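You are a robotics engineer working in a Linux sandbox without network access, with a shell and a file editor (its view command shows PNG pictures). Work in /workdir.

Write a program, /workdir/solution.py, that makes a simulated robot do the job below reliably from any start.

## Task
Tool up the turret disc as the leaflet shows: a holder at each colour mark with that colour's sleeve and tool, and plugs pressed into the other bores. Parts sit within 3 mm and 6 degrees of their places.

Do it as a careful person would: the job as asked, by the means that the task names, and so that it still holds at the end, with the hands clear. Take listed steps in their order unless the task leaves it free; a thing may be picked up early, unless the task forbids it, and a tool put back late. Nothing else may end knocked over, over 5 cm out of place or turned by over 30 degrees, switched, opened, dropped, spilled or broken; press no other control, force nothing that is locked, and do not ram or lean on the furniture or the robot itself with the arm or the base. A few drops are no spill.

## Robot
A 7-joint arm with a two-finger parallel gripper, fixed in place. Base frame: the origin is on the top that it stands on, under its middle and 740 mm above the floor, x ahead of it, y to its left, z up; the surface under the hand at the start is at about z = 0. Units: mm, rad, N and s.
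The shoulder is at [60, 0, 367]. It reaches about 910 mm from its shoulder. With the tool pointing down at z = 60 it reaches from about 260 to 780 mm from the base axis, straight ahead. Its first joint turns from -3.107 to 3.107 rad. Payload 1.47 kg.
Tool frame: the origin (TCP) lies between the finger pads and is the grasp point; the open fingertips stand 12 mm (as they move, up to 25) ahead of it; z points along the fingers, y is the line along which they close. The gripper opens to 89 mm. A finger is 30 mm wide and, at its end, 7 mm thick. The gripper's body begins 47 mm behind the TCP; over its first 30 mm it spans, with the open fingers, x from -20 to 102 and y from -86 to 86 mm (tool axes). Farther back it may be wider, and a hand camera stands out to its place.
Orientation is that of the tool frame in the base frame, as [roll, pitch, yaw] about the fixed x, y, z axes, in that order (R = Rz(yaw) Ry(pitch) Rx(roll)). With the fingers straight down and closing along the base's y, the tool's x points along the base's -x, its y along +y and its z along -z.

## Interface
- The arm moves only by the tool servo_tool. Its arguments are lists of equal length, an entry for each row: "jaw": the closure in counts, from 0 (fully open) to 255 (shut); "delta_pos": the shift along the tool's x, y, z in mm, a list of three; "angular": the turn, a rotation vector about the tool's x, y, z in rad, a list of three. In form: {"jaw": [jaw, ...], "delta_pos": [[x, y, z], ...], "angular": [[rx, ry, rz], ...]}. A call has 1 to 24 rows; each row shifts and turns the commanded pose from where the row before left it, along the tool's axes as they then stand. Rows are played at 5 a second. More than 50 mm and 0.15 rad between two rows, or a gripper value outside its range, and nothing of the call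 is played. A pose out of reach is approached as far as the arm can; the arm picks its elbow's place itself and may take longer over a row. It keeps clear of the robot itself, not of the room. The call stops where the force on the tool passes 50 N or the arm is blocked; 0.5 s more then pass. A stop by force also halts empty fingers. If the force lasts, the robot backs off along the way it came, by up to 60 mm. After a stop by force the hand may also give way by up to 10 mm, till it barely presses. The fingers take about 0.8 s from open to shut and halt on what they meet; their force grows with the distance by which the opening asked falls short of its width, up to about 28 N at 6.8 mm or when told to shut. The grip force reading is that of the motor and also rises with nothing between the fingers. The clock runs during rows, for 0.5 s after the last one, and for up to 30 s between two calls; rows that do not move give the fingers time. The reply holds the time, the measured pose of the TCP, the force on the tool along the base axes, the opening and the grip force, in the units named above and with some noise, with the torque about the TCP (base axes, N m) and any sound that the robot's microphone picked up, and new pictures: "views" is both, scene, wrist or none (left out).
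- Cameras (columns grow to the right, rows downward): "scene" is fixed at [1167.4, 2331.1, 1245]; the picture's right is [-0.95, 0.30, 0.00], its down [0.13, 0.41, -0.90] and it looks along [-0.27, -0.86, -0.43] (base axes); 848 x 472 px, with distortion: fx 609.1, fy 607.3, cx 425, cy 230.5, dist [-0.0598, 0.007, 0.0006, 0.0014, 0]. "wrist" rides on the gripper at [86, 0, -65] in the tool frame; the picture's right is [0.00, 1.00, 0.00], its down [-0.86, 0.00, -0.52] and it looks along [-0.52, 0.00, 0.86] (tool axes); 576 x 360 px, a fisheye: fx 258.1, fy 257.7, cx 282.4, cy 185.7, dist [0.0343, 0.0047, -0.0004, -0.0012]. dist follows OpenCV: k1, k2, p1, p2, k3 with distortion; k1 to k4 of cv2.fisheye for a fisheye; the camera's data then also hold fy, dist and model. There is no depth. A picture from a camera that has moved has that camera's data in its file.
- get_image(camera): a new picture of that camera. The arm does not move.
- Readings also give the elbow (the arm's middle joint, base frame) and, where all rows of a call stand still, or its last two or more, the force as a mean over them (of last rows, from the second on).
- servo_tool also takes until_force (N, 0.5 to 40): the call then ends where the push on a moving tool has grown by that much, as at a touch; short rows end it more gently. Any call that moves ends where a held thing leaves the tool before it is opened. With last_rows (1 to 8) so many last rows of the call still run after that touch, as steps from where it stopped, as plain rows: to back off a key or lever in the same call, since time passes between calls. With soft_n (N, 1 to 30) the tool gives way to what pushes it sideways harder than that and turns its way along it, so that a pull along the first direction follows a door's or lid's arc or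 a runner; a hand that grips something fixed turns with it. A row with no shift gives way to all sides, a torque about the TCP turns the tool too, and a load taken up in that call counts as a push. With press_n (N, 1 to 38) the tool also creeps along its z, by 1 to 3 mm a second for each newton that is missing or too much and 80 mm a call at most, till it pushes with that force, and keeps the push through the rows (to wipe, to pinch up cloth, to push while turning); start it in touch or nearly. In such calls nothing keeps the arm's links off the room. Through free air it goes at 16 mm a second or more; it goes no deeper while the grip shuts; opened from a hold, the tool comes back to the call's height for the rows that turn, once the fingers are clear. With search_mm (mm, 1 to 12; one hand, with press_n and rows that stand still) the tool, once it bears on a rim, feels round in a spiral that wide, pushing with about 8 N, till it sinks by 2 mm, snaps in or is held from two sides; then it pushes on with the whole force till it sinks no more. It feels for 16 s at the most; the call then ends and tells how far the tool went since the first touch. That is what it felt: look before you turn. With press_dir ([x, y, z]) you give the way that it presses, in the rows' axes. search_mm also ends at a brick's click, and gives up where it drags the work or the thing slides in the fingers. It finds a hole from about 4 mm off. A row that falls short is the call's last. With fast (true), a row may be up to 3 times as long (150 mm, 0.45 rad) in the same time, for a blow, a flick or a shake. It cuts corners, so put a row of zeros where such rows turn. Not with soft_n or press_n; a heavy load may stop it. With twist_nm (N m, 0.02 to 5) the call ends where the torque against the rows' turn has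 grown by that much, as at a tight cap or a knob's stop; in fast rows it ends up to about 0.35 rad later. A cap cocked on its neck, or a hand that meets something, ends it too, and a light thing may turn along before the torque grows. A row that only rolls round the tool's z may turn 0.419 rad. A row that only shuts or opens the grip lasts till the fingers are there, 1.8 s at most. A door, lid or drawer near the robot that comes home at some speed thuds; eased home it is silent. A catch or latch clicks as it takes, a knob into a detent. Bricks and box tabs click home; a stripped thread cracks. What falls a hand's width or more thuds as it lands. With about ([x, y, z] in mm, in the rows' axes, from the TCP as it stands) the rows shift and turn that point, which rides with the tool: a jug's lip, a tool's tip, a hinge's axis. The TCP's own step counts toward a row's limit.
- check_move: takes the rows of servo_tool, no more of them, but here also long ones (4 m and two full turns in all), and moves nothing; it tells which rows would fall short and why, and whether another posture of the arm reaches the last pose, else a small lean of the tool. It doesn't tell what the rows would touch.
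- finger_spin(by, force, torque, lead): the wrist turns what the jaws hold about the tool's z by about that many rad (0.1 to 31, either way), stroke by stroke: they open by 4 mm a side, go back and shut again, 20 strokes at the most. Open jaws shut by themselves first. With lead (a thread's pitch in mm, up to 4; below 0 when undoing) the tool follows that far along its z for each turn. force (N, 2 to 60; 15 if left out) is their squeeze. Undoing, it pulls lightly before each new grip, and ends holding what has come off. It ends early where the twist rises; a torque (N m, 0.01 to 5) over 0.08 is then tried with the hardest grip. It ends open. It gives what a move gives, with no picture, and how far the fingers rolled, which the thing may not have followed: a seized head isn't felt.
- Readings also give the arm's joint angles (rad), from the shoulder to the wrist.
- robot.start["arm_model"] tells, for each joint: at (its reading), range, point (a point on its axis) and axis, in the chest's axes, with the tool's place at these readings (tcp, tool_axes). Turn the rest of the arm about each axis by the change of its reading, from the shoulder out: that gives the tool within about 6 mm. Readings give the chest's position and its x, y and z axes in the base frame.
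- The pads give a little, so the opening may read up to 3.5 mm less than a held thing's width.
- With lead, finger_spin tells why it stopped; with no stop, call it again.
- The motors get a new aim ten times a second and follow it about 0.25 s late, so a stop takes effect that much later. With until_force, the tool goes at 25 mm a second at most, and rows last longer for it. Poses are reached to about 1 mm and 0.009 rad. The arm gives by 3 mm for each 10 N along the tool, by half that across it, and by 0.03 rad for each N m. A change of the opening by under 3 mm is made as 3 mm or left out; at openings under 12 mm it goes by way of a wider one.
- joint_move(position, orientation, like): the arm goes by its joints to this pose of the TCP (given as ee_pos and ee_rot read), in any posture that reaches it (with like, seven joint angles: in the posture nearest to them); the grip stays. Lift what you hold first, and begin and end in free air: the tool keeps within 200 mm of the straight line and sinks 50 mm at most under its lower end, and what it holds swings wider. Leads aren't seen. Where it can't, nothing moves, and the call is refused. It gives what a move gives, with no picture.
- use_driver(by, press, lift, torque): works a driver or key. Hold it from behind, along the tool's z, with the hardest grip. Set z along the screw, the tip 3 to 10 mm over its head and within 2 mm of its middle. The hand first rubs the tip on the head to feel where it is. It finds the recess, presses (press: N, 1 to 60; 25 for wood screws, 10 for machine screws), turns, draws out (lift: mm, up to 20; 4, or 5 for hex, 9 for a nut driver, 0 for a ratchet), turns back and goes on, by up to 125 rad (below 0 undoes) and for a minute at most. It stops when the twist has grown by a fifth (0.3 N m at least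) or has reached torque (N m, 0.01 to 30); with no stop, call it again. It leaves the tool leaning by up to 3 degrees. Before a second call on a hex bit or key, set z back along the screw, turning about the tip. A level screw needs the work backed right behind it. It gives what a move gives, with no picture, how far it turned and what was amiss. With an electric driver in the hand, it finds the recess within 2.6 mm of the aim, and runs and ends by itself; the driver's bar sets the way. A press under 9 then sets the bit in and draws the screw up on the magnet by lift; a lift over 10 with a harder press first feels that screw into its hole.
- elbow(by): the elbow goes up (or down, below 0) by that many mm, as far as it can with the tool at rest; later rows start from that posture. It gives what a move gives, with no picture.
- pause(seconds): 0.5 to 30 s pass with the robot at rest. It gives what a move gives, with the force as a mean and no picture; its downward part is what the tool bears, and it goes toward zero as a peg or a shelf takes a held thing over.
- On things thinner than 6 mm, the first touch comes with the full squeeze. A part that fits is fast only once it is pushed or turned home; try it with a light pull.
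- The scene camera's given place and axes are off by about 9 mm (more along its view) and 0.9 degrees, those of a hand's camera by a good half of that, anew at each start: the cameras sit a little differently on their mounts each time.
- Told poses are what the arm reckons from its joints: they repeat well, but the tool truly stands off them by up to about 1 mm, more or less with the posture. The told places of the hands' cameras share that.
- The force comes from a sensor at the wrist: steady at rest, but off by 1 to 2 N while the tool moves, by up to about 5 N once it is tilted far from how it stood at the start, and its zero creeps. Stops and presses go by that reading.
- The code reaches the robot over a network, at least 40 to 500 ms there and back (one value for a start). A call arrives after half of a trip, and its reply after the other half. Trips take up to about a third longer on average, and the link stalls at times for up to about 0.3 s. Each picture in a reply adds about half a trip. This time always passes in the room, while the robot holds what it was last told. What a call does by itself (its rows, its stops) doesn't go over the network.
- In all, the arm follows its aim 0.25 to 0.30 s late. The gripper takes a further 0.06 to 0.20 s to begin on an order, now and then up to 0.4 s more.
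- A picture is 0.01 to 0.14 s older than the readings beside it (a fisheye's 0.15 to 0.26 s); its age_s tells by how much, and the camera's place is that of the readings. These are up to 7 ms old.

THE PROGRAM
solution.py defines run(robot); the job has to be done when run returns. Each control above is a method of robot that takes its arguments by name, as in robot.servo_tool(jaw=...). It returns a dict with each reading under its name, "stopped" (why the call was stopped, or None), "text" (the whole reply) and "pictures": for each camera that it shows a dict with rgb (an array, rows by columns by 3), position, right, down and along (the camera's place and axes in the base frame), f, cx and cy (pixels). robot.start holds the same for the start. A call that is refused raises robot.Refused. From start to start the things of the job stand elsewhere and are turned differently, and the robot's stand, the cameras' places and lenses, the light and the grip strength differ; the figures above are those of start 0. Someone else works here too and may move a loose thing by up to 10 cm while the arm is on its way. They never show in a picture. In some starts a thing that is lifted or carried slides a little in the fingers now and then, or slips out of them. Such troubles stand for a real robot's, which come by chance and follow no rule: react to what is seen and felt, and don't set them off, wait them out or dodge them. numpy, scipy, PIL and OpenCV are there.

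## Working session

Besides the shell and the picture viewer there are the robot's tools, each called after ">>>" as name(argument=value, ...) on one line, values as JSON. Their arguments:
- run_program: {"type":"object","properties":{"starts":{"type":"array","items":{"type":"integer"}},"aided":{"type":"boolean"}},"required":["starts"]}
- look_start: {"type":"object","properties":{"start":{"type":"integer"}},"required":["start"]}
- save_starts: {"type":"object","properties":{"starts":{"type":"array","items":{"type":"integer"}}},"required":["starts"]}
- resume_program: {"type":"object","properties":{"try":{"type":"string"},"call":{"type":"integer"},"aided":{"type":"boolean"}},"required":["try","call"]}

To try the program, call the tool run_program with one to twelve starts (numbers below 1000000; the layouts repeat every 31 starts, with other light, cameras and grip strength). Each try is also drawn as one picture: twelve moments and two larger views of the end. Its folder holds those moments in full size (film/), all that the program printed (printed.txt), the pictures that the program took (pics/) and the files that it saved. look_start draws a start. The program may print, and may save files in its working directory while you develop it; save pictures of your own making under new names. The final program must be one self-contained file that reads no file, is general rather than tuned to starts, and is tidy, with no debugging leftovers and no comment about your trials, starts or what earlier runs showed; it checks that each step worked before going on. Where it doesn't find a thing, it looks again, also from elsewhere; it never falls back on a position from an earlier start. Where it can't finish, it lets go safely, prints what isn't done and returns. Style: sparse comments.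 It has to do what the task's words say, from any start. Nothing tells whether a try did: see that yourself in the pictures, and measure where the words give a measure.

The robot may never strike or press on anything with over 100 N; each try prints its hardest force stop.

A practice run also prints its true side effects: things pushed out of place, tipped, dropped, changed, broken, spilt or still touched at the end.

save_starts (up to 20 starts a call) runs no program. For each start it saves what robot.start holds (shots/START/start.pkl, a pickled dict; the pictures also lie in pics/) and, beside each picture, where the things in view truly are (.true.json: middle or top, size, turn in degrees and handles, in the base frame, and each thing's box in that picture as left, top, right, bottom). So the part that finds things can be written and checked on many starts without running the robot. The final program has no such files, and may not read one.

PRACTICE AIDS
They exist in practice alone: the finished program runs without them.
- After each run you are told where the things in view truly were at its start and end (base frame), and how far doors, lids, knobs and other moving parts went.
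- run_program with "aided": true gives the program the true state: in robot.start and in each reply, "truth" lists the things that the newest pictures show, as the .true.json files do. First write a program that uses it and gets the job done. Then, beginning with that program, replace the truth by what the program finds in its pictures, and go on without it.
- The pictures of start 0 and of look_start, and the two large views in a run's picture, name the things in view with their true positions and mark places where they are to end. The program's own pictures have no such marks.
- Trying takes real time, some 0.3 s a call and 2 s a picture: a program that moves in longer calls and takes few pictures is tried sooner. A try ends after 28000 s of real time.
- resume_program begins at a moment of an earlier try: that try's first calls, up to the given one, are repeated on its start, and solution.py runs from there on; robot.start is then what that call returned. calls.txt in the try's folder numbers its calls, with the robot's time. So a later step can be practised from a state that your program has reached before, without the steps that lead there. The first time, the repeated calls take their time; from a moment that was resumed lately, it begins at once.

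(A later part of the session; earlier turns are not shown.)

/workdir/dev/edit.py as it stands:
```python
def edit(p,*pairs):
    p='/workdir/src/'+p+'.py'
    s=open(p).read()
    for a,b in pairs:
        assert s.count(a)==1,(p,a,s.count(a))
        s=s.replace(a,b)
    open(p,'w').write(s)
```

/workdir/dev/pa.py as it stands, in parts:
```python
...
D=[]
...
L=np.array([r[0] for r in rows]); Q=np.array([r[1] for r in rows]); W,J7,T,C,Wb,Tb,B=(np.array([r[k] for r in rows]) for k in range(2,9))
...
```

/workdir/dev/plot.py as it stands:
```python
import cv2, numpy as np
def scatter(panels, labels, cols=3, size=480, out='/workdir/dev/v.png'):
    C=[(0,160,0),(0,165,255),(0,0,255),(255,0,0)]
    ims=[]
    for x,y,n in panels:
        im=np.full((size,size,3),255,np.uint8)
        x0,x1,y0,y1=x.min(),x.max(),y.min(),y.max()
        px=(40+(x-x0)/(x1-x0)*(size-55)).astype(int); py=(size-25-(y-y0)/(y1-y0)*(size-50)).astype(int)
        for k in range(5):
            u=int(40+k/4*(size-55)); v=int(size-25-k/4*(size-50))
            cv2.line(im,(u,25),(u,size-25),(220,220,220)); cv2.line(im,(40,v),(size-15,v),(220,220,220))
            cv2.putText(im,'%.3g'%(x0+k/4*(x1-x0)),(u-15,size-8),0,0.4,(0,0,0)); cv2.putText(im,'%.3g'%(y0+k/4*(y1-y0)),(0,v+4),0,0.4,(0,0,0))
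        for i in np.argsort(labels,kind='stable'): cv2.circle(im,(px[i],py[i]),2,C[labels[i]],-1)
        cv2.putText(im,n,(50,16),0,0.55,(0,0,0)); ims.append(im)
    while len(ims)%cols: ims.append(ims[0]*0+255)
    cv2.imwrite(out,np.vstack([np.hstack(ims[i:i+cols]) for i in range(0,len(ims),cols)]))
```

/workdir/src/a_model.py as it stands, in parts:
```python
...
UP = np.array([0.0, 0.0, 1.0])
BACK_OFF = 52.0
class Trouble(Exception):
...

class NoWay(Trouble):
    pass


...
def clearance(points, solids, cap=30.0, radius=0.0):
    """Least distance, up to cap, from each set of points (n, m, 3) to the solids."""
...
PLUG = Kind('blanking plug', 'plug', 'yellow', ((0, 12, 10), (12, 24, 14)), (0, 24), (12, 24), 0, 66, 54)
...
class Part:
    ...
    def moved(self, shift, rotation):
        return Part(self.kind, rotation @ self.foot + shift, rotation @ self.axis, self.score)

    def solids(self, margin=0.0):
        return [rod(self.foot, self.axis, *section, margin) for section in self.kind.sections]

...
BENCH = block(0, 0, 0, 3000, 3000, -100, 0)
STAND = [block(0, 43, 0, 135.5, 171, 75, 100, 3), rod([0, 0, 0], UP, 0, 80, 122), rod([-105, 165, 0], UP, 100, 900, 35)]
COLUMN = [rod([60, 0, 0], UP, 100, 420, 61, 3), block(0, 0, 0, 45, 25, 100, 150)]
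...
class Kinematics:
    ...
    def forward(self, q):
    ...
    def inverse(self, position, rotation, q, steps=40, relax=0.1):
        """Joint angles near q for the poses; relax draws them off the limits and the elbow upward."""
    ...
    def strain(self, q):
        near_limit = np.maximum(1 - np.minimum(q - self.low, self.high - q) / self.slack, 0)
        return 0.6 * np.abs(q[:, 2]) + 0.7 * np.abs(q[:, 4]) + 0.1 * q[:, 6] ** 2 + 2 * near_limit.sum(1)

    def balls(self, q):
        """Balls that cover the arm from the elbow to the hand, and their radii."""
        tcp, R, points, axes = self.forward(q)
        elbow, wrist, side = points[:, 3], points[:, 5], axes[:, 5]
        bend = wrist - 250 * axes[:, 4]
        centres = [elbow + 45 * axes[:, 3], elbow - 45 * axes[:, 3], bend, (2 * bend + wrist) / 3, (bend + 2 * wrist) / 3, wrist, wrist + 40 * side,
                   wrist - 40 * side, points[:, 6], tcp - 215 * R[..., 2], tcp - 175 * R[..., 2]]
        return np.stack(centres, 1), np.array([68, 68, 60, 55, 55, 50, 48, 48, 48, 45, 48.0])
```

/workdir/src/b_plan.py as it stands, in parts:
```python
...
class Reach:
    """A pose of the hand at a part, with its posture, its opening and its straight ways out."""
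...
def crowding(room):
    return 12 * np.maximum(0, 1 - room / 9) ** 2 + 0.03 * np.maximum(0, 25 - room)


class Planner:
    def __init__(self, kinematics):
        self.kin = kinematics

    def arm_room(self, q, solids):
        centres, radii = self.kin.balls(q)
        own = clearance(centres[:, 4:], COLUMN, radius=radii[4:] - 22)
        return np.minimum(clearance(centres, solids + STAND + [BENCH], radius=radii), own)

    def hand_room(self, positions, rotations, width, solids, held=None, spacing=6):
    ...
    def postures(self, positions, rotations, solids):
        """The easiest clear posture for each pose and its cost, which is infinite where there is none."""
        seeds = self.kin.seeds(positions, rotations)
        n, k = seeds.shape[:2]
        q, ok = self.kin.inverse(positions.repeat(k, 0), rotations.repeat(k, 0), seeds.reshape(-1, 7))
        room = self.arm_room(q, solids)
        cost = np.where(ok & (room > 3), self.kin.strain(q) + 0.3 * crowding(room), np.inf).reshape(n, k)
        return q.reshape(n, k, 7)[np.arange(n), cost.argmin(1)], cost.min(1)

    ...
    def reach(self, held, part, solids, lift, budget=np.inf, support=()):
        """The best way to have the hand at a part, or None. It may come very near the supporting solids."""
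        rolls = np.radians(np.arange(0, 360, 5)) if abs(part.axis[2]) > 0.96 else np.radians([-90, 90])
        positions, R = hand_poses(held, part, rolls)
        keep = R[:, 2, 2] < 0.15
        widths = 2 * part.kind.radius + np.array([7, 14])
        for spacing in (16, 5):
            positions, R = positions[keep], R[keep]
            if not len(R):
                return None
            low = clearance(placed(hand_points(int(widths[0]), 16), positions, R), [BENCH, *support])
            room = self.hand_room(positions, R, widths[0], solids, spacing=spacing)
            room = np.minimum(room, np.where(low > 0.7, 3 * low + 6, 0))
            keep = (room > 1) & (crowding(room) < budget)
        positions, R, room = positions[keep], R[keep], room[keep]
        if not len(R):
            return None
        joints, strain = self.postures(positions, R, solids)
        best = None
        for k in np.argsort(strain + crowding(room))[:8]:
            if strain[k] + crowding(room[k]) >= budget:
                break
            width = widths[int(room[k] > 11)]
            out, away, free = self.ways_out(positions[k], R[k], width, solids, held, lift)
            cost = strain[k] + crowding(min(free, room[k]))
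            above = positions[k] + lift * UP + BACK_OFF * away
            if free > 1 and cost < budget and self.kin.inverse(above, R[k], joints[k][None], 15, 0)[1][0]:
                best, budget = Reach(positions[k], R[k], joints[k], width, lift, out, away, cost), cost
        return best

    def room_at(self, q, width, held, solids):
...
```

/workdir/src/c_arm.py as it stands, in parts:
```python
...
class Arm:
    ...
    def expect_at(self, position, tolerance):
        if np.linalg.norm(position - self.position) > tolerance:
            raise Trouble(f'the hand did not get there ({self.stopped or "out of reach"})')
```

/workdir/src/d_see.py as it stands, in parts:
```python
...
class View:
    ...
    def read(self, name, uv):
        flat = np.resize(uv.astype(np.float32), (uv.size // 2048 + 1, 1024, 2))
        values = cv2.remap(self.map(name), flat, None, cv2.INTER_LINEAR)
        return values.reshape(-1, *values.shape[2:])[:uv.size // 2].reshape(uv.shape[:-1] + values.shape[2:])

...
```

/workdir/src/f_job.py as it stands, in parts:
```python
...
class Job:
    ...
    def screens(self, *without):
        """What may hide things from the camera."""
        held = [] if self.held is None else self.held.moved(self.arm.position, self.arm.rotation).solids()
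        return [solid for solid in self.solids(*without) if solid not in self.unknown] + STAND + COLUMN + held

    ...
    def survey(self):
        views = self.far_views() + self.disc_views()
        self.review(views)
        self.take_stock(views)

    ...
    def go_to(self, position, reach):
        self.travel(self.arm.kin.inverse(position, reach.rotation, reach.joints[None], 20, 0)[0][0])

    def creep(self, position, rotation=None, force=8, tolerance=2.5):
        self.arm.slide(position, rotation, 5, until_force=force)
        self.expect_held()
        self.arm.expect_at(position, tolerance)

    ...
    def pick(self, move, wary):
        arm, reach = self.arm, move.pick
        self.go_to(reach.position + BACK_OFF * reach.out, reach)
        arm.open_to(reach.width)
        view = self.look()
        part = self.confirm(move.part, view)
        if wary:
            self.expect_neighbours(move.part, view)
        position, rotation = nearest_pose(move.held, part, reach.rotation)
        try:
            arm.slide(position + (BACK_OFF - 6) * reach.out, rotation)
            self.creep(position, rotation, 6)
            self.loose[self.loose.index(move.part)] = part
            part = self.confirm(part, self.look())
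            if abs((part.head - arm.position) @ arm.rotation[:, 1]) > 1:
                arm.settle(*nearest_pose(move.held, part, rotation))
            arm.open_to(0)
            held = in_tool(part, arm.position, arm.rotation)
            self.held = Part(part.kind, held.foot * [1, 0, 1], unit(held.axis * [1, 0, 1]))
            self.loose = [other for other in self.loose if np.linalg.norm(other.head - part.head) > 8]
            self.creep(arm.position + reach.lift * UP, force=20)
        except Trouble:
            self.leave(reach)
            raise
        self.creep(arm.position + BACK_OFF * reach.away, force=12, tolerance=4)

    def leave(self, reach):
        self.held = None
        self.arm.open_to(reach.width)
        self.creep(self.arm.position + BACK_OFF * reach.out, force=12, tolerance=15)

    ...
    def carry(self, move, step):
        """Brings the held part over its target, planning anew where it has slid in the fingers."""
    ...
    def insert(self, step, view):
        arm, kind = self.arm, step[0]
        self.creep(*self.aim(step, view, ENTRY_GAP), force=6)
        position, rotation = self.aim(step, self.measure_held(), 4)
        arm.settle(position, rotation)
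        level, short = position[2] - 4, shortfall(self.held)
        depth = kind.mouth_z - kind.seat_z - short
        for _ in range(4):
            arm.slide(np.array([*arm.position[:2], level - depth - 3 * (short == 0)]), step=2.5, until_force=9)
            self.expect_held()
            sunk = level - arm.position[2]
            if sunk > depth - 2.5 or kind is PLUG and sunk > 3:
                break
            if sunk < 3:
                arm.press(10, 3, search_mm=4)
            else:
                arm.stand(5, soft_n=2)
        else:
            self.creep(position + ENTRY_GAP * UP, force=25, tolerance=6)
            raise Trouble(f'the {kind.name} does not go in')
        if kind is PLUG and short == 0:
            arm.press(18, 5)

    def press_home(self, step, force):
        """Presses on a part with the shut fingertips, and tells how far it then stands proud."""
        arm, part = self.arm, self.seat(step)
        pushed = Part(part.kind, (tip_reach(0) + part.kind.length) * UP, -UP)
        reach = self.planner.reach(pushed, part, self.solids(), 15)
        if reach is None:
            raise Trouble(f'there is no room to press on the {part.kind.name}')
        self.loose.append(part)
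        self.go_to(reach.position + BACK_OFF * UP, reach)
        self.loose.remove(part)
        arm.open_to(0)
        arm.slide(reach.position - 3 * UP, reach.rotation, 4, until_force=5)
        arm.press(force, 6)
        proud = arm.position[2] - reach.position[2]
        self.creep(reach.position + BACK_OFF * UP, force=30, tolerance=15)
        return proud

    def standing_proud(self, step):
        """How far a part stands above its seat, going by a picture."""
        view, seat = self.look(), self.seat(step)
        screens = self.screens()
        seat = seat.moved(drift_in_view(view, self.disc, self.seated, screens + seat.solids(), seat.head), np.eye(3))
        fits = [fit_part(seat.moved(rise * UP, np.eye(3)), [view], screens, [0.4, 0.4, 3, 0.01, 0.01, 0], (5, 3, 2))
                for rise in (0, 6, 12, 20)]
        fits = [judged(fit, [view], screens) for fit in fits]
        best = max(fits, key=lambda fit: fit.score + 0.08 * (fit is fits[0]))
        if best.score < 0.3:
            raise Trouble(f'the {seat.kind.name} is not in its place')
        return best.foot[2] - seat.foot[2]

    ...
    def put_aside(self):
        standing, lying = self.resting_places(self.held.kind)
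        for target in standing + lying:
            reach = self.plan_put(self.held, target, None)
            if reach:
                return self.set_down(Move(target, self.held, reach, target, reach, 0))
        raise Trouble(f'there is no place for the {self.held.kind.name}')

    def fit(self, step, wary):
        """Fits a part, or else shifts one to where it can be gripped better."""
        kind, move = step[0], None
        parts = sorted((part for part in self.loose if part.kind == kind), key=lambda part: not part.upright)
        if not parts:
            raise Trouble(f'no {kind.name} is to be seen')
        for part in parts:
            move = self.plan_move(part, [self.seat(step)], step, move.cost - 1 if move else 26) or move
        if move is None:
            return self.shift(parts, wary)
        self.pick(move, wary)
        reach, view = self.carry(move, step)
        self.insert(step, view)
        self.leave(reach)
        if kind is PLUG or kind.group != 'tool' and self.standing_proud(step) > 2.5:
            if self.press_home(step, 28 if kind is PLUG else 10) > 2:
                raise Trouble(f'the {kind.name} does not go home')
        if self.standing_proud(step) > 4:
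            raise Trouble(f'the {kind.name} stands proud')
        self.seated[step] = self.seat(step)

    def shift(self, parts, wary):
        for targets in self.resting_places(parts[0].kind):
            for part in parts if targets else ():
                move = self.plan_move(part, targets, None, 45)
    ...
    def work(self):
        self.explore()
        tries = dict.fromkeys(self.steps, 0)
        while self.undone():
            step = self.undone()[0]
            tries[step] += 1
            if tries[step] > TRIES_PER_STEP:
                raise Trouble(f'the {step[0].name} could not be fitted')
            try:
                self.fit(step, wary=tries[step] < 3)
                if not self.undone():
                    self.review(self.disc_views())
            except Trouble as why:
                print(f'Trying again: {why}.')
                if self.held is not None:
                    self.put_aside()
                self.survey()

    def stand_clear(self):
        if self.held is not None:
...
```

View /workdir/dev/v.png

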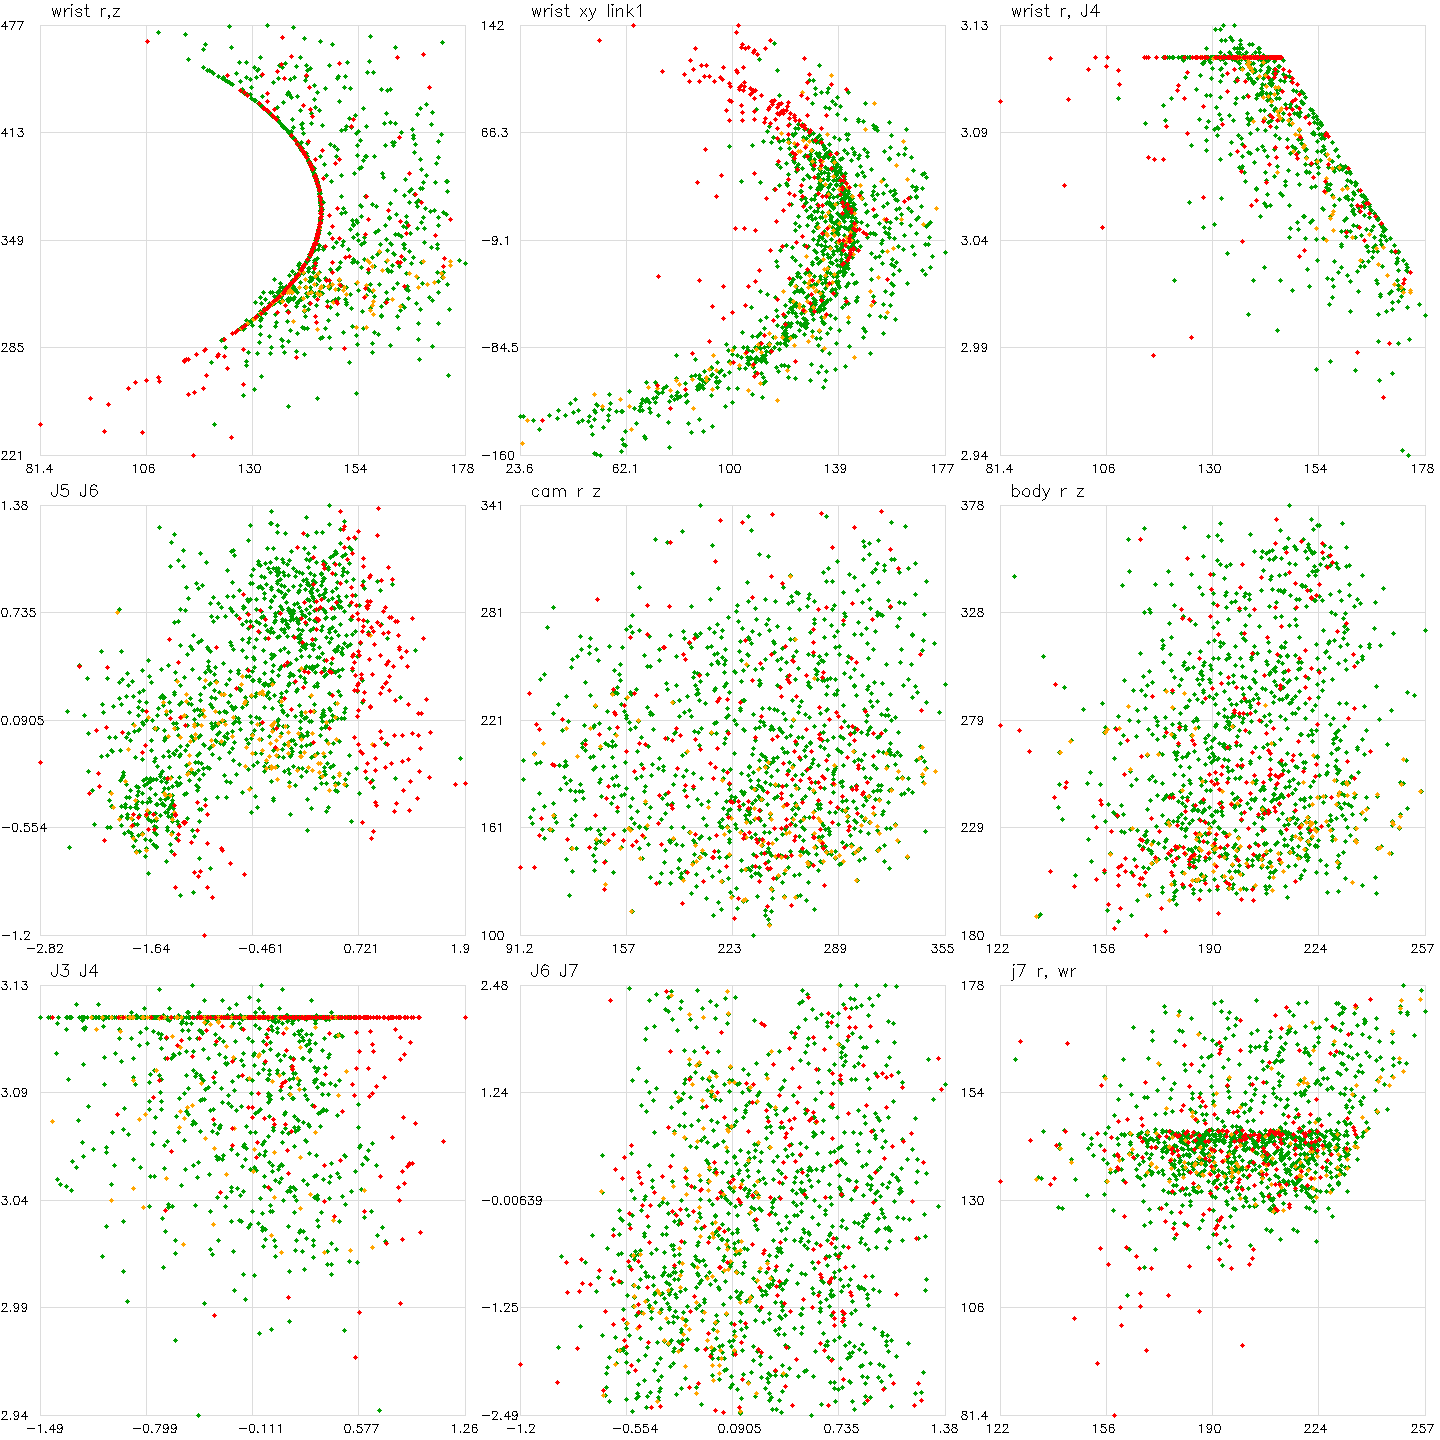

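```bash
cd /workdir && cat > dev/pb.py <<'EOF'
import sys; sys.path.insert(0,'dev')
__name__='x'
exec(open('dev/pa.py').read())
from scipy.optimize import minimize, differential_evolution
m=(L!=1)
print('refusal share by J4', [(a,(L[(Q[:,3]>a)&(Q[:,3]<=b)]==2).mean().round(2),((Q[:,3]>a)&(Q[:,3]<=b)).sum()) for a,b in ((2.9,3.05),(3.05,3.08),(3.08,3.1),(3.1,3.115),(3.115,3.121),(3.121,3.2))])
G=[]
for s,kin,b,q,r,t in D:
    qq=q if r is None else r
    p,R,pts,ax=(a[0] for a in kin.forward(qq[None]))
    G.append((r is None,qq,pts,ax,p,R))
y=np.array([g[0] for g in G]); Q=np.array([g[1] for g in G]); P=np.array([g[2] for g in G]); A=np.array([g[3] for g in G]); T=np.array([g[4] for g in G]); R=np.array([g[5] for g in G])
def segd(a,b,c,d,n=7):
    s=np.linspace(0,1,n)[None,:,None]
    X=a[:,None]+(b-a)[:,None]*s
    e=(d-c)[:,None]; t=np.clip(((X-c[:,None])*e).sum(-1)/((e*e).sum(-1)+1e-9),0,1)
    return np.linalg.norm(X-c[:,None]-t[...,None]*e,axis=-1).min(1)
def f(x):
    d1=segd(P[:,5]+x[0]*A[:,5],P[:,5]+x[1]*A[:,5],P[:,1]+x[2]*A[:,1],P[:,1]+x[3]*A[:,1])-x[4]
    o=P[:,0]*[1,1,0]
    d2=segd(P[:,5]+x[0]*A[:,5],P[:,5]+x[1]*A[:,5],o+100*UP,o+x[5]*UP)-x[6]
    d3=segd(P[:,5]+x[7]*A[:,5],P[:,5]+x[7]*A[:,5]-200*A[:,4],P[:,1]+x[2]*A[:,1],P[:,1]+x[3]*A[:,1])-x[8]
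    return np.stack([d1,d2,d3])
def loss(x):
    d=f(x).min(0); pr=np.where(Q[:,3]>3.115,0.1,0.03)+0.87/(1+np.exp(np.clip(d/2,-30,30)))
    return -np.sum(np.where(y,np.log(pr),np.log(1-pr+0.0001)))
r=differential_evolution(loss,[(-80,20),(-20,80),(-100,20),(-20,100),(60,140),(200,420),(60,140),(-60,60),(60,140)],popsize=10,maxiter=60,seed=1)
print(r.x,r.fun); d=f(r.x)
for a,b in ((-100,-10),(-10,-3),(-3,0),(0,3),(3,8),(8,15),(15,25),(25,100)):
    k=(d.min(0)>a)&(d.min(0)<=b); print(a,b,k.sum(),y[k].mean().round(2), y[k&(Q[:,3]<3.115)].mean().round(2), np.bincount(d.argmin(0)[k&y],minlength=3))
k=y&(d.min(0)>3)
for i in np.flatnonzero(k): print(Q[i],T[i].round(),d[:,i].round(), 'from', D[i][2])
EOF
OMP_NUM_THREADS=1 python3 dev/pb.py | tail -130 | cut -c1-190 | sed -n '22,110p'
```

```text
 [ 444.7   25.3  508.9]] [[ 0.    0.    1.  ]
 [-0.99  0.12  0.  ]
 [-0.09 -0.72  0.69]
 [-0.42  0.65  0.63]
 [ 0.78  0.62 -0.12]
 [-0.62  0.78 -0.  ]
 [ 0.    0.   -1.  ]] [ 1.45 -0.81 -1.05  2.21 -0.69  1.45 -2.47]
23 {None, 'it found no way there; nothing moved'}
[[  60.2   -0.1  367. ]
 [  60.2   -0.1  367. ]
 [  27.1   78.1  647.5]
 [  50.4   33.6  662.6]
 [ 204.6 -269.8  575.9]
 [ 204.6 -269.8  575.9]
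 [ 238.6 -337.7  478.9]] [[ 0.    0.    1.  ]
 [ 0.92  0.39  0.  ]
 [-0.11  0.27  0.96]
 [ 0.89  0.46 -0.02]
 [ 0.4  -0.8  -0.45]
 [ 0.89  0.45  0.  ]
 [ 0.    0.   -1.  ]] [-1.17 -0.29  0.08  2.34  0.03  1.1   2.03]
[0.01 0.02 0.05 0.12 0.17 0.31]
refusal share by J4 [(2.9, np.float64(0.11), np.int64(180)), (3.05, np.float64(0.17), np.int64(163)), (3.08, np.float64(0.16), np.int64(128)), (3.1, np.float64(0.21), np.int64(130)), (3.115,
[-52.23   6.19  -1.57 100.   124.42 259.75 120.87 -14.41 113.75] 202.60128748789367
-100 -10 117 0.99 0.98 [89 25  2]
-10 -3 78 0.92 0.85 [63  9  0]
-3 0 25 0.8 0.77 [15  5  0]
0 3 34 0.21 0.27 [6 1 0]
3 8 86 0.09 0.12 [4 4 0]
8 15 262 0.03 0.06 [7 0 0]
15 25 433 0.02 0.04 [10  0  0]
25 100 225 0.01 0.01 [2 0 0]
[-0.63 -0.82  0.42  3.03  0.57  1.13  0.67] [250. -10. 199.] [ 28. 107.  34.] from [-0.16 -0.88  0.57  3.05  0.67  1.16  0.59]
[-0.77 -0.83  0.58  2.98  0.77  1.06  0.61] [292. -16. 209.] [ 24. 110.  31.] from [-0.16 -0.88  0.57  3.05  0.67  1.16  0.59]
[-0.47 -0.98  0.54  3.09  0.46  1.02  1.06] [255. -23. 201.] [ 10. 101.  13.] from [-0.19 -0.87  0.31  3.09  0.78  0.93  0.55]
[-0.42 -0.89  0.35  3.05  0.57  1.25  0.42] [225.  42. 205.] [ 22. 103.  30.] from [-0.19 -0.87  0.31  3.09  0.78  0.93  0.55]
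[-0.31 -0.89  0.85  2.99  0.11  1.21 -0.46] [222. -32. 218.] [  3. 126.  15.] from [ 0.25 -0.89  0.17  3.07 -0.27  1.27 -0.93]
[-0.59 -0.57  0.3   3.12 -2.27 -0.35 -2.39] [249.  27. 154.] [12. 73. 25.] from [-0.36 -0.66  0.51  3.12 -1.7  -0.32 -2.18]
[-0.62  0.19 -0.05  3.12 -1.62 -0.57 -1.63] [250.  97. 129.] [15.  4. 38.] from [-0.32  0.25  0.    3.08 -1.36 -0.69 -1.56]
[-0.42 -0.83  0.29  3.08  0.81  0.77 -1.32] [327.  -4. 222.] [ 4. 80. 22.] from [-0.21 -0.83  0.35  3.07  0.71  0.85 -1.3 ]
[ 0.09 -0.38  0.12  3.05 -2.82 -0.17 -1.3 ] [223.  60. 131.] [40. 87. 46.] from [-0.3  -0.34 -0.24  3.04 -2.29 -0.22 -1.5 ]
[-0.78  0.07 -0.46  3.12 -2.11 -0.63 -1.44] [228.  35. 155.] [15. 18. 35.] from [-0.3  -0.34 -0.24  3.04 -2.29 -0.22 -1.5 ]
[-0.83  0.2   0.24  3.12 -1.23 -0.52 -1.92] [296.  71. 118.] [11.  4. 34.] from [-0.68  0.01  0.22  3.12 -1.38 -0.65 -2.33]
[ 0.14  0.08 -0.03  3.07  0.82 -0.17 -2.17] [294. -61.  80.] [ 4.  7. 26.] from [ 0.28  0.01 -0.01  3.12 -0.   -0.03 -2.04]
[ 0.67  0.01 -0.75  3.08  0.43  0.46 -2.39] [188.   6.  65.] [19. 29. 28.] from [ 0.26 -0.19 -0.43  3.12  0.26  0.31 -2.11]
[-0.79 -0.74  0.1   3.07  0.55  1.24 -2.33] [224. -12. 198.] [17. 88. 30.] from [-0.72 -0.65  0.23  3.09  0.47  1.01 -1.62]
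[-0.89 -0.78  0.55  2.96  0.93  1.19 -2.39] [301.   4. 217.] [ 23. 107.  36.] from [-0.93 -0.72 -0.13  3.12  0.51  1.23 -2.24]
[-0.43 -0.94  0.35  3.03  0.65  1.09 -1.11] [282.  29. 227.] [ 23. 107.  34.] from [-0.26 -0.76  0.37  3.12  0.13  1.09 -1.8 ]
[-0.14 -0.28  0.23  3.12 -2.19  0.03  1.94] [235.  54. 105.] [14. 50. 30.] from [-0.24 -0.13 -0.38  3.11 -2.09 -0.13  2.46]
[-0.18 -0.16 -0.07  3.12 -2.16 -0.31  2.41] [188.  96. 120.] [16. 39. 36.] from [-0.12 -0.24  0.05  3.09 -1.93 -0.09  2.21]
[-0.04  0.18 -0.38  3.12 -0.96 -0.65  2.3 ] [328.  52. 119.] [16.  7. 35.] from [-0.04  0.05 -0.23  3.1  -1.28 -0.52  2.44]
[ 0.83 -0.19 -0.12  3.12 -2.07  0.4  -1.21] [231. 125.  98.] [16. 42. 36.] from [ 0.77 -0.12 -0.64  3.08 -1.82  0.29 -0.85]
[-0.16 -0.22  0.55  3.08 -2.08  0.04 -0.37] [225.  93.  97.] [ 8. 55. 20.] from [-0.27 -0.5   0.25  3.12 -2.02  0.18  0.13]
[ 0.07 -0.2   0.24  3.12 -1.39  0.57 -1.25] [261. -22. 105.] [12. 42. 34.] from [ 0.08 -0.2   0.02  3.03 -1.46  0.39 -1.05]
[ 0.85  0.13 -0.95  3.12 -1.65 -0.06  1.69] [177.  47.  59.] [14. 16. 37.] from [ 0.46  0.2  -0.93  3.11 -1.41 -0.2   1.42]
[-0.64  0.2   0.34  3.12 -1.27 -0.55 -1.7 ] [267. 146. 129.] [ 8.  4. 30.] from [-0.98  0.12  0.5   3.04 -1.49 -0.49 -1.86]
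[-0.44 -0.77 -0.08  3.06  0.47  0.8   1.89] [302. -59. 218.] [23. 94. 34.] from [ 0.06 -0.84  0.13  3.12  0.16  0.81  1.38]
[-0.33 -1.19  0.41  3.12  0.51  1.34  1.63] [214.  31. 214.] [  6. 100.  11.] from [-0.21 -1.11  0.23  3.1   0.4   1.38  1.33]
[-0.51 -0.84  0.14  3.07  0.64  0.89  1.55] [304. -31. 223.] [14. 91. 30.] from [ 0.06 -0.81  0.42  3.12  0.75  0.55  1.86]
```

```bash
cd /workdir && grep -h "stop:" runs/012_start11/log.txt | cut -c1-200 | awk '{$1="";$2="";print}' | cut -c1-110 | sort | uniq -c | sort -rn | head -30; grep -n "STEP\|!!\|SURVEY" runs/012_start11/log.txt | cut -c1-150 | head -70
```

```text
      6   stop: stopped in row 14: the force on the tool changed by as much as was asked; the commanded pose now lies 
      5   stop: stopped in row 8: the force on the tool changed by as much as was asked; the commanded pose now lies o
      3   stop: ["out of reach, approached as far as the arm can: row 1 (row 1: the arm would meet the robot's body; s
      2   stop: stopped in row 7: the force on the tool changed by as much as was asked; the commanded pose now lies o
      2   stop: stopped in row 3: the force on the tool changed by as much as was asked; the commanded pose now lies o
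      2   stop: stopped in row 19: the force on the tool changed by as much as was asked; the commanded pose now lies 
      2   stop: stopped in row 18: the force on the tool changed by as much as was asked; the commanded pose now lies 
      1   stop: stopped in row 4: the force on the tool changed by as much as was asked; the commanded pose now lies o
      1   stop: stopped in row 10: the force on the tool changed by as much as was asked; the commanded pose now lies 
      1   stop: ['heard: snap'] [510.7 57.7 102. ] F [-10.2 -1.2 21.8] w 0.0
      1   stop: ['heard: snap'] [437.1 132.1 93.4] F [-5.5 -2.1 13.4] w 27.6
      1   stop: ['heard: snap'] [437.1 -16. 93.5] F [-6.2 -0.1 13.5] w 28.0
      1   stop: ['heard: snap'] [361.9 58. 102.3] F [-8.9 -2.8 22.6] w 0.0
19:  50   95.7 == STEP blanking plug 1
42:  79  179.1 == STEP blanking plug 3
63: 109  239.2 == STEP blanking plug 5
84: 136  296.0 == STEP blanking plug 7
105: 164  352.6 == STEP tool holder 0
112: 174  373.4   !! pick the hand did not get there (out of reach)
113: 174  373.4   !! fit the hand did not get there (out of reach)
114: 174  373.4 SURVEY
129: 221  459.6 == STEP tool holder 0
136: 232  499.0   !! pick the hand did not get there (out of reach)
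137: 232  499.0   !! fit the hand did not get there (out of reach)
138: 232  499.0 SURVEY
153: 279  586.6 == STEP tool holder 0
171: 302  647.2 == STEP tool holder 2
177: 307  656.0   !! pick the tool holder is not where it was
178: 307  656.0   !! fit the tool holder is not where it was
179: 307  656.0 SURVEY
193: 355  744.0 == STEP tool holder 2
210: 378  808.0 == STEP tool holder 4
228: 402  855.8 == STEP tool holder 6
243: 431  908.4   !! insert the tool holder does not go in
244: 431  908.4   !! fit the tool holder does not go in
248: 440  926.4 SURVEY
260: 487 1015.6 == STEP tool holder 6
267: 498 1052.8   !! pick the hand did not get there (out of reach)
268: 498 1052.8   !! fit the hand did not get there (out of reach)
269: 498 1052.8 SURVEY
282: 549 1151.2 == STEP tool holder 6
300: 574 1213.9 == STEP blue sleeve 4
307: 586 1230.1   !! swing the hand did not get there (out of reach)
308: 586 1230.1   !! pick the hand did not get there (out of reach)
309: 586 1230.1   !! fit the hand did not get there (out of reach)
310: 586 1230.1 SURVEY
321: 632 1315.2 == STEP blue sleeve 4
340: 661 1380.6 == STEP green sleeve 2
348: 672 1396.8   !! swing the hand did not get there (out of reach)
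349: 672 1396.8   !! pick the hand did not get there (out of reach)
350: 672 1396.8   !! fit the hand did not get there (out of reach)
351: 672 1396.8 SURVEY
361: 717 1479.1 == STEP green sleeve 2
380: 745 1545.1 == STEP red sleeve 0
397: 768 1589.0 == STEP core drill 6
413: 790 1635.4 == STEP twist drill 4
430: 817 1688.8 == STEP reamer 2
446: 840 1734.0 == STEP spot drill 0
```

```bash
cd /workdir && cat dev/rv.py; grep -n "core drill" runs/012_start11/log.txt | tail -8
```

```text
from data import *
def run_views(name):
    d=pickle.load(open(glob.glob(f'/workdir/runs/{name}/views.pkl')[0],'rb')); c=Camera(); c.mount,c.gain=d['mount'],d['gain']
    vs=[]
    for k,o in enumerate(d['views']):
        v=View(c,o['pic'],o['position'],o['rotation'],o['width']); v.o=o; v.number=k; vs.append(v)
        v.held=o['held'] and Part(K[o['held'][0]],*o['held'][1:])
        v.loose=[Part(K[n],f,a) for n,f,a in o['loose']]
        if d['disc']: v.seated={(K[n],b):Part(K[n],Disc(*d['disc']).spot(b,z=K[n].seat_z)) for n,b in o['seated']}
    d['fix']=[Solid(*f) for f in d['fixtures']]
    return d,vs
def overlay(v,parts=None,z=2,crop=None):
    if parts is None: parts=v.loose+list(getattr(v,'seated',{}).values())+([v.held.moved(v.position,v.rotation)] if v.held else [])
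    pts=np.concatenate([part_outline(p,v.eye)[0] for p in parts]) if parts else np.zeros((0,3))
    im=draw(v,pts[v.sees(pts)] if len(pts) else pts,z=z)
    if crop: im=im[crop[1]*z:crop[3]*z,crop[0]*z:crop[2]*z].copy()
    cv2.putText(im,str(v.number),(5,20),0,.7,(255,255,0),2); return im
if __name__=='__main__':
    d,vs=run_views(sys.argv[1]); a=sys.argv[2:]
    if a[0]=='c': cam.save(cam.grid([overlay(vs[int(k)],z=2,crop=(150,70,420,360)) for k in a[1:]],3))
    else: cam.save(cam.grid([overlay(vs[int(k)],z=1) for k in a],3))
274:        core drill f[ 209.  -234.4    6. ] a[0. 0. 1.] s0.72 
314:        core drill f[ 209.3 -233.9    6. ] a[0. 0. 1.] s0.72 
355:        core drill f[ 209. -234.    6.] a[0. 0. 1.] s0.74 
397: 768 1589.0 == STEP core drill 6
398: 768 1589.0 pick core drill f[ 209. -234.    6.] a[0. 0. 1.] s0.74 
399:        held core drill f[  0.    0.  104.1] a[ 0.  0. -1.] s0.00 short 0.0 cost 0.5 
402: 773 1597.9   refit v187 core drill [-0.1  1.5  0. ] ang 0.0 0.42
403: 776 1603.2   refit v188 core drill [0.1 0.  0. ] ang 0.0 0.42
```

```bash
cd /workdir && sed -n 228,247p runs/012_start11/log.txt | cut -c1-260; grep -n "^ *[0-9]* *[0-9.]* *stop: \[\"out" runs/012_start11/log.txt | cut -c1-420; cd dev; python3 rv.py 012_start11 c 187 188 189 190 191 192
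```

```text
 402  855.8 == STEP tool holder 6
 402  855.8 pick tool holder f[817.7 389.4  20.8] a[-0.904 -0.428  0.003] s0.78 
        held tool holder f[32.5  0.  59.7] a[-0.602  0.    -0.799] s0.00 short 0.0 cost 3.4 
        pick yaw 25 tz [ 0.7  0.3 -0.6] w 51 lift 6 c 0.5 q [ 0.5  1.4 -0.1  1.2  0.1 -0.4  0.1] out [0. 0. 1.] away [0. 0. 1.] 
        put  yaw -45 tz [-0.4  0.4 -0.8] w 58 lift 44 c 0.6 q [ 0.   0.6 -0.   1.9  0.5  1.1  0.5] out [0. 0. 1.] away [0. 0. 1.]
 407  863.8   refit v100 tool holder [-0.2 -0.3 -0.4] ang 1.6 0.98
 410  869.2   refit v101 tool holder [-0.1 -0.1  0.1] ang 0.4 0.86
 417  883.9   held v102 dfoot [1.4 0.5 0.3] dhead [1.3 0.4 0.4] ang 0.2 0.80 w 43.6 0s
 417  883.9   drift v102 [ 0.  -0.2 -0.3]
 419  888.4   held v103 dfoot [-0.1  0.1 -0. ] dhead [-0.1  0.1  0. ] ang 0.0 0.83 w 43.6 0s
 419  888.4   drift v103 [ 0.3 -0.4  0. ]
 423  894.5     stop: stopped in row 10: the force on the tool changed by as much as was asked; the commanded pose now lies on the r [] [496.7 103.1 118.6] F [-0.2  0.7 -5. ] w 43.6
 425  897.9     stop: stopped in row 3: the force on the tool changed by as much as was asked; the commanded pose now lies on the ro [] [496.8 103.  118.1] F [-1.   1.8 -4.7] w 43.6
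 427  901.2     stop: stopped in row 4: the force on the tool changed by as much as was asked; the commanded pose now lies on the ro [] [496.7 103.2 117.8] F [-0.1  0.7 -4.8] w 43.6
 429  904.5     stop: stopped in row 3: the force on the tool changed by as much as was asked; the commanded pose now lies on the ro [] [496.7 103.1 117.6] F [ 0.1  1.2 -4.2] w 43.6
 431  908.4   !! insert the tool holder does not go in
 431  908.4   !! fit the tool holder does not go in
 431  908.4 set down tool holder f[329.9 360.    0. ] a[0. 0. 1.] s0.00
 436  915.6   held v104 dfoot [-2.5 -0.4  2.3] dhead [-0.3 -0.4  0.7] ang -3.0 0.94 w 43.6 0s
 438  921.6     stop: stopped in row 8: the force on the tool changed by as much as was asked; the commanded pose now lies on the ro [] [335.5 368.5  68.1] F [ 1.2  1.5 -3.6] w 43.6
```

View /workdir/dev/v.png

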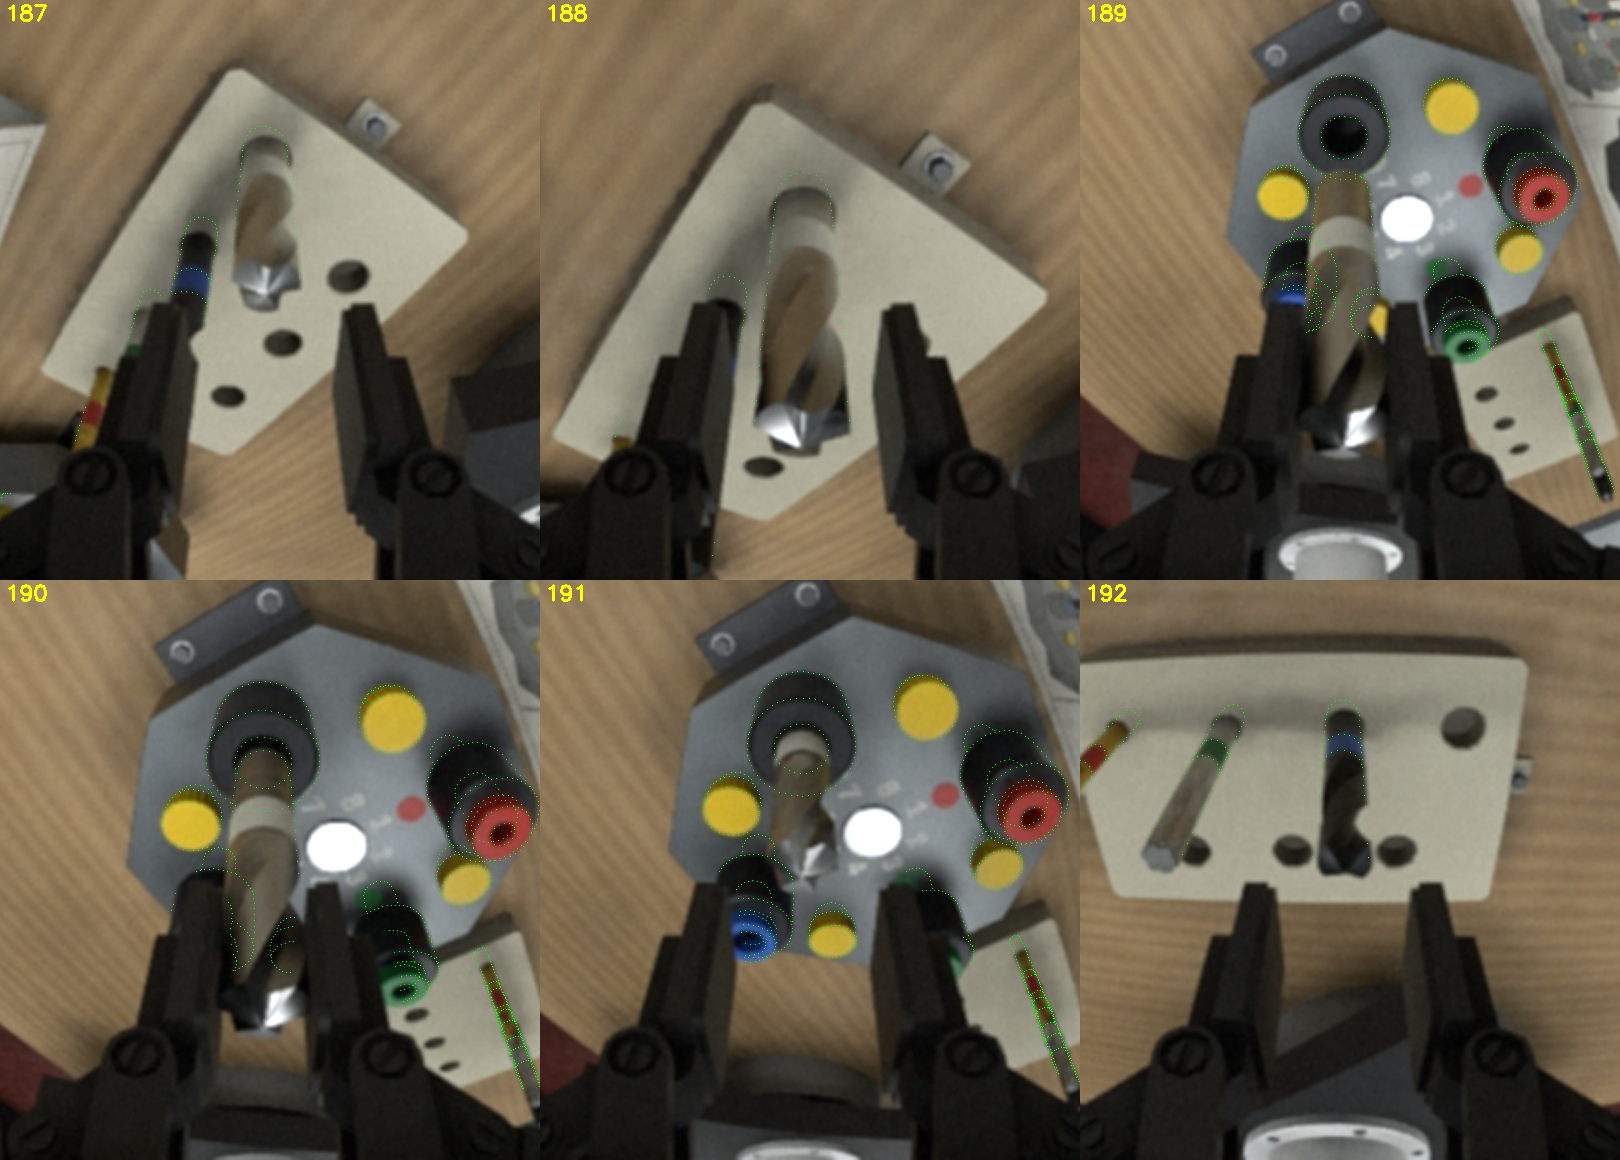

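```bash
cd /workdir
cd dev && python3 - <<'EOF'
from edit import edit
edit('a_model',
("""class NoWay(Trouble):
    pass
""","""class NoWay(Trouble):
    \"\"\"The arm can't get somewhere, but nothing has been disturbed.\"\"\"
"""),
("""    def balls(self, q):
        \"\"\"Balls that cover the arm from the elbow to the hand, and their radii.\"\"\"
        tcp, R, points, axes = self.forward(q)
        elbow, wrist, side = points[:, 3], points[:, 5], axes[:, 5]
        bend = wrist - 250 * axes[:, 4]
        centres = [elbow + 45 * axes[:, 3], elbow - 45 * axes[:, 3], bend, (2 * bend + wrist) / 3, (bend + 2 * wrist) / 3, wrist, wrist + 40 * side,
                   wrist - 40 * side, points[:, 6], tcp - 215 * R[..., 2], tcp - 175 * R[..., 2]]
        return np.stack(centres, 1), np.array([68, 68, 60, 55, 55, 50, 48, 48, 48, 45, 48.0])
""","""    def balls(self, q):
        \"\"\"Balls that cover the arm from the elbow to the hand, and their radii.\"\"\"
        tcp, R, points, axes = self.forward(q)
        elbow, wrist, side = points[:, 3], points[:, 5], axes[:, 5]
        bend = wrist - 250 * axes[:, 4]
        centres = [elbow + 45 * axes[:, 3], elbow - 45 * axes[:, 3], bend, (2 * bend + wrist) / 3, (bend + 2 * wrist) / 3,
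                   wrist, wrist + 20 * side, wrist - 50 * side, points[:, 6], tcp - 215 * R[..., 2], tcp - 175 * R[..., 2]]
        return np.stack(centres, 1), np.array([68, 68, 60, 55, 55, 50, 48, 48, 48, 45, 48.0])

    def own_room(self, q):
        \"\"\"The gap between the wrist and the arm's own shoulder and column.\"\"\"
        points, axes = self.forward(q)[2:]
        wrist = [points[:, 5] + s * axes[:, 5] - t * axes[:, 4] for s, t in ((-52, 0), (-23, 0), (6, 0), (-14, 40))]
        trunk = [points[:, 1] + s * axes[:, 1] - t * UP for s, t in ((0, 0), (35, 0), (70, 0), (100, 0), (0, 110), (0, 150))]
        return np.linalg.norm(np.array(wrist)[:, None] - np.array(trunk), axis=3).min((0, 1)) - 126
"""))
edit('b_plan',
("""        self.kin = kinematics

""","""        self.kin, self.shunned = kinematics, np.zeros((0, 7))

    def shun(self, *postures):
        self.shunned = np.vstack([self.shunned, *postures])

"""),
("""        own = clearance(centres[:, 4:], COLUMN, radius=radii[4:] - 22)
        return np.minimum(clearance(centres, solids + STAND + [BENCH], radius=radii), own)
""","""        own = np.minimum(clearance(centres[:, 8:], COLUMN, radius=radii[8:] - 10), self.kin.own_room(q))
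        return np.minimum(clearance(centres, solids + STAND + [BENCH], radius=radii), own)
"""),
("""        cost = np.where(ok & (room > 3), self.kin.strain(q) + 0.3 * crowding(room), np.inf).reshape(n, k)
""","""        failures = (np.abs(q[:, None] - self.shunned).max(2) < 0.4).sum(1)
        cost = np.where(ok & (room > 3), self.kin.strain(q) + 0.5 * crowding(room) + 3 * failures, np.inf).reshape(n, k)
"""),
("""            above = positions[k] + lift * UP + BACK_OFF * away
            if free > 1 and cost < budget and self.kin.inverse(above, R[k], joints[k][None], 15, 0)[1][0]:
                best, budget = Reach(positions[k], R[k], joints[k], width, lift, out, away, cost), cost
        return best
""","""            if free > 1 and cost < budget:
                ends = positions[k] + [lift * UP, lift * UP + BACK_OFF * away, BACK_OFF * out]
                q, ok = self.kin.inverse(ends, R[k], np.tile(joints[k], (3, 1)), 20, 0)
                cost += 0.5 * crowding(self.arm_room(q, solids).min())
                if ok.all() and cost < budget:
                    best, budget = Reach(positions[k], R[k], joints[k], width, lift, out, away, cost), cost
        return best
"""))
edit('c_arm',
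("""            raise Trouble(f'the hand did not get there ({self.stopped or "out of reach"})')""",
"""            raise Trouble('the hand met something on its way') if self.stopped else NoWay('the arm fell short')"""))
edit('f_job',
("self.creep(arm.position + reach.lift * UP, force=20)","self.creep(arm.position + reach.lift * UP, force=20, tolerance=5)"),
("self.creep(arm.position + BACK_OFF * reach.away, force=12, tolerance=4)","self.creep(arm.position + BACK_OFF * reach.away, force=12, tolerance=8)"),
("""            if sunk > depth - 2.5 or kind is PLUG and sunk > 3:
                break
""","""            if sunk > min(depth - 2.5, 3 if kind is PLUG else 11):
                break
"""),
("""        self.pick(move, wary)
        reach, view = self.carry(move, step)
        self.insert(step, view)
        self.leave(reach)
        if kind is PLUG or kind.group != 'tool' and self.standing_proud(step) > 2.5:
            if self.press_home(step, 28 if kind is PLUG else 10) > 2:
                raise Trouble(f'the {kind.name} does not go home')
        if self.standing_proud(step) > 4:
            raise Trouble(f'the {kind.name} stands proud')
        self.seated[step] = self.seat(step)
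""","""        try:
            self.pick(move, wary)
            reach, view = self.carry(move, step)
            self.insert(step, view)
        except NoWay:
            self.planner.shun(move.pick.joints if self.held is None else move.put.joints)
            raise
        self.leave(reach)
        self.loose.append(self.seat(step))
        if kind is PLUG or self.standing_proud(step) > 2.5:
            if self.press_home(step, 28 if kind is PLUG else 12) > 2 or self.standing_proud(step) > 4:
                raise Trouble(f'the {kind.name} does not go home')
        self.seated[step] = self.loose.pop()
"""),
("""        reach = self.planner.reach(pushed, part, self.solids(), 15)
        if reach is None:
            raise Trouble(f'there is no room to press on the {part.kind.name}')
        self.loose.append(part)
        self.go_to(reach.position + BACK_OFF * UP, reach)
        self.loose.remove(part)
""","""        reach = self.planner.reach(pushed, part, self.solids(self.loose[-1]), 15)
        if reach is None:
            raise Trouble(f'there is no room to press on the {part.kind.name}')
        self.go_to(reach.position + BACK_OFF * UP, reach)
"""),
("""        screens = self.screens()
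        seat = seat.moved(""","""        screens = self.screens(self.loose[-1])
        seat = seat.moved("""),
("""                print(f'Trying again: {why}.')
                if self.held is not None:
                    self.put_aside()
                self.survey()
""","""                print(f'Trying again: {why}.')
                if self.held is not None:
                    self.put_aside()
                if not isinstance(why, NoWay) or tries[step] > 2:
                    self.survey()
"""))
EOF
```

```text
(no output)
```

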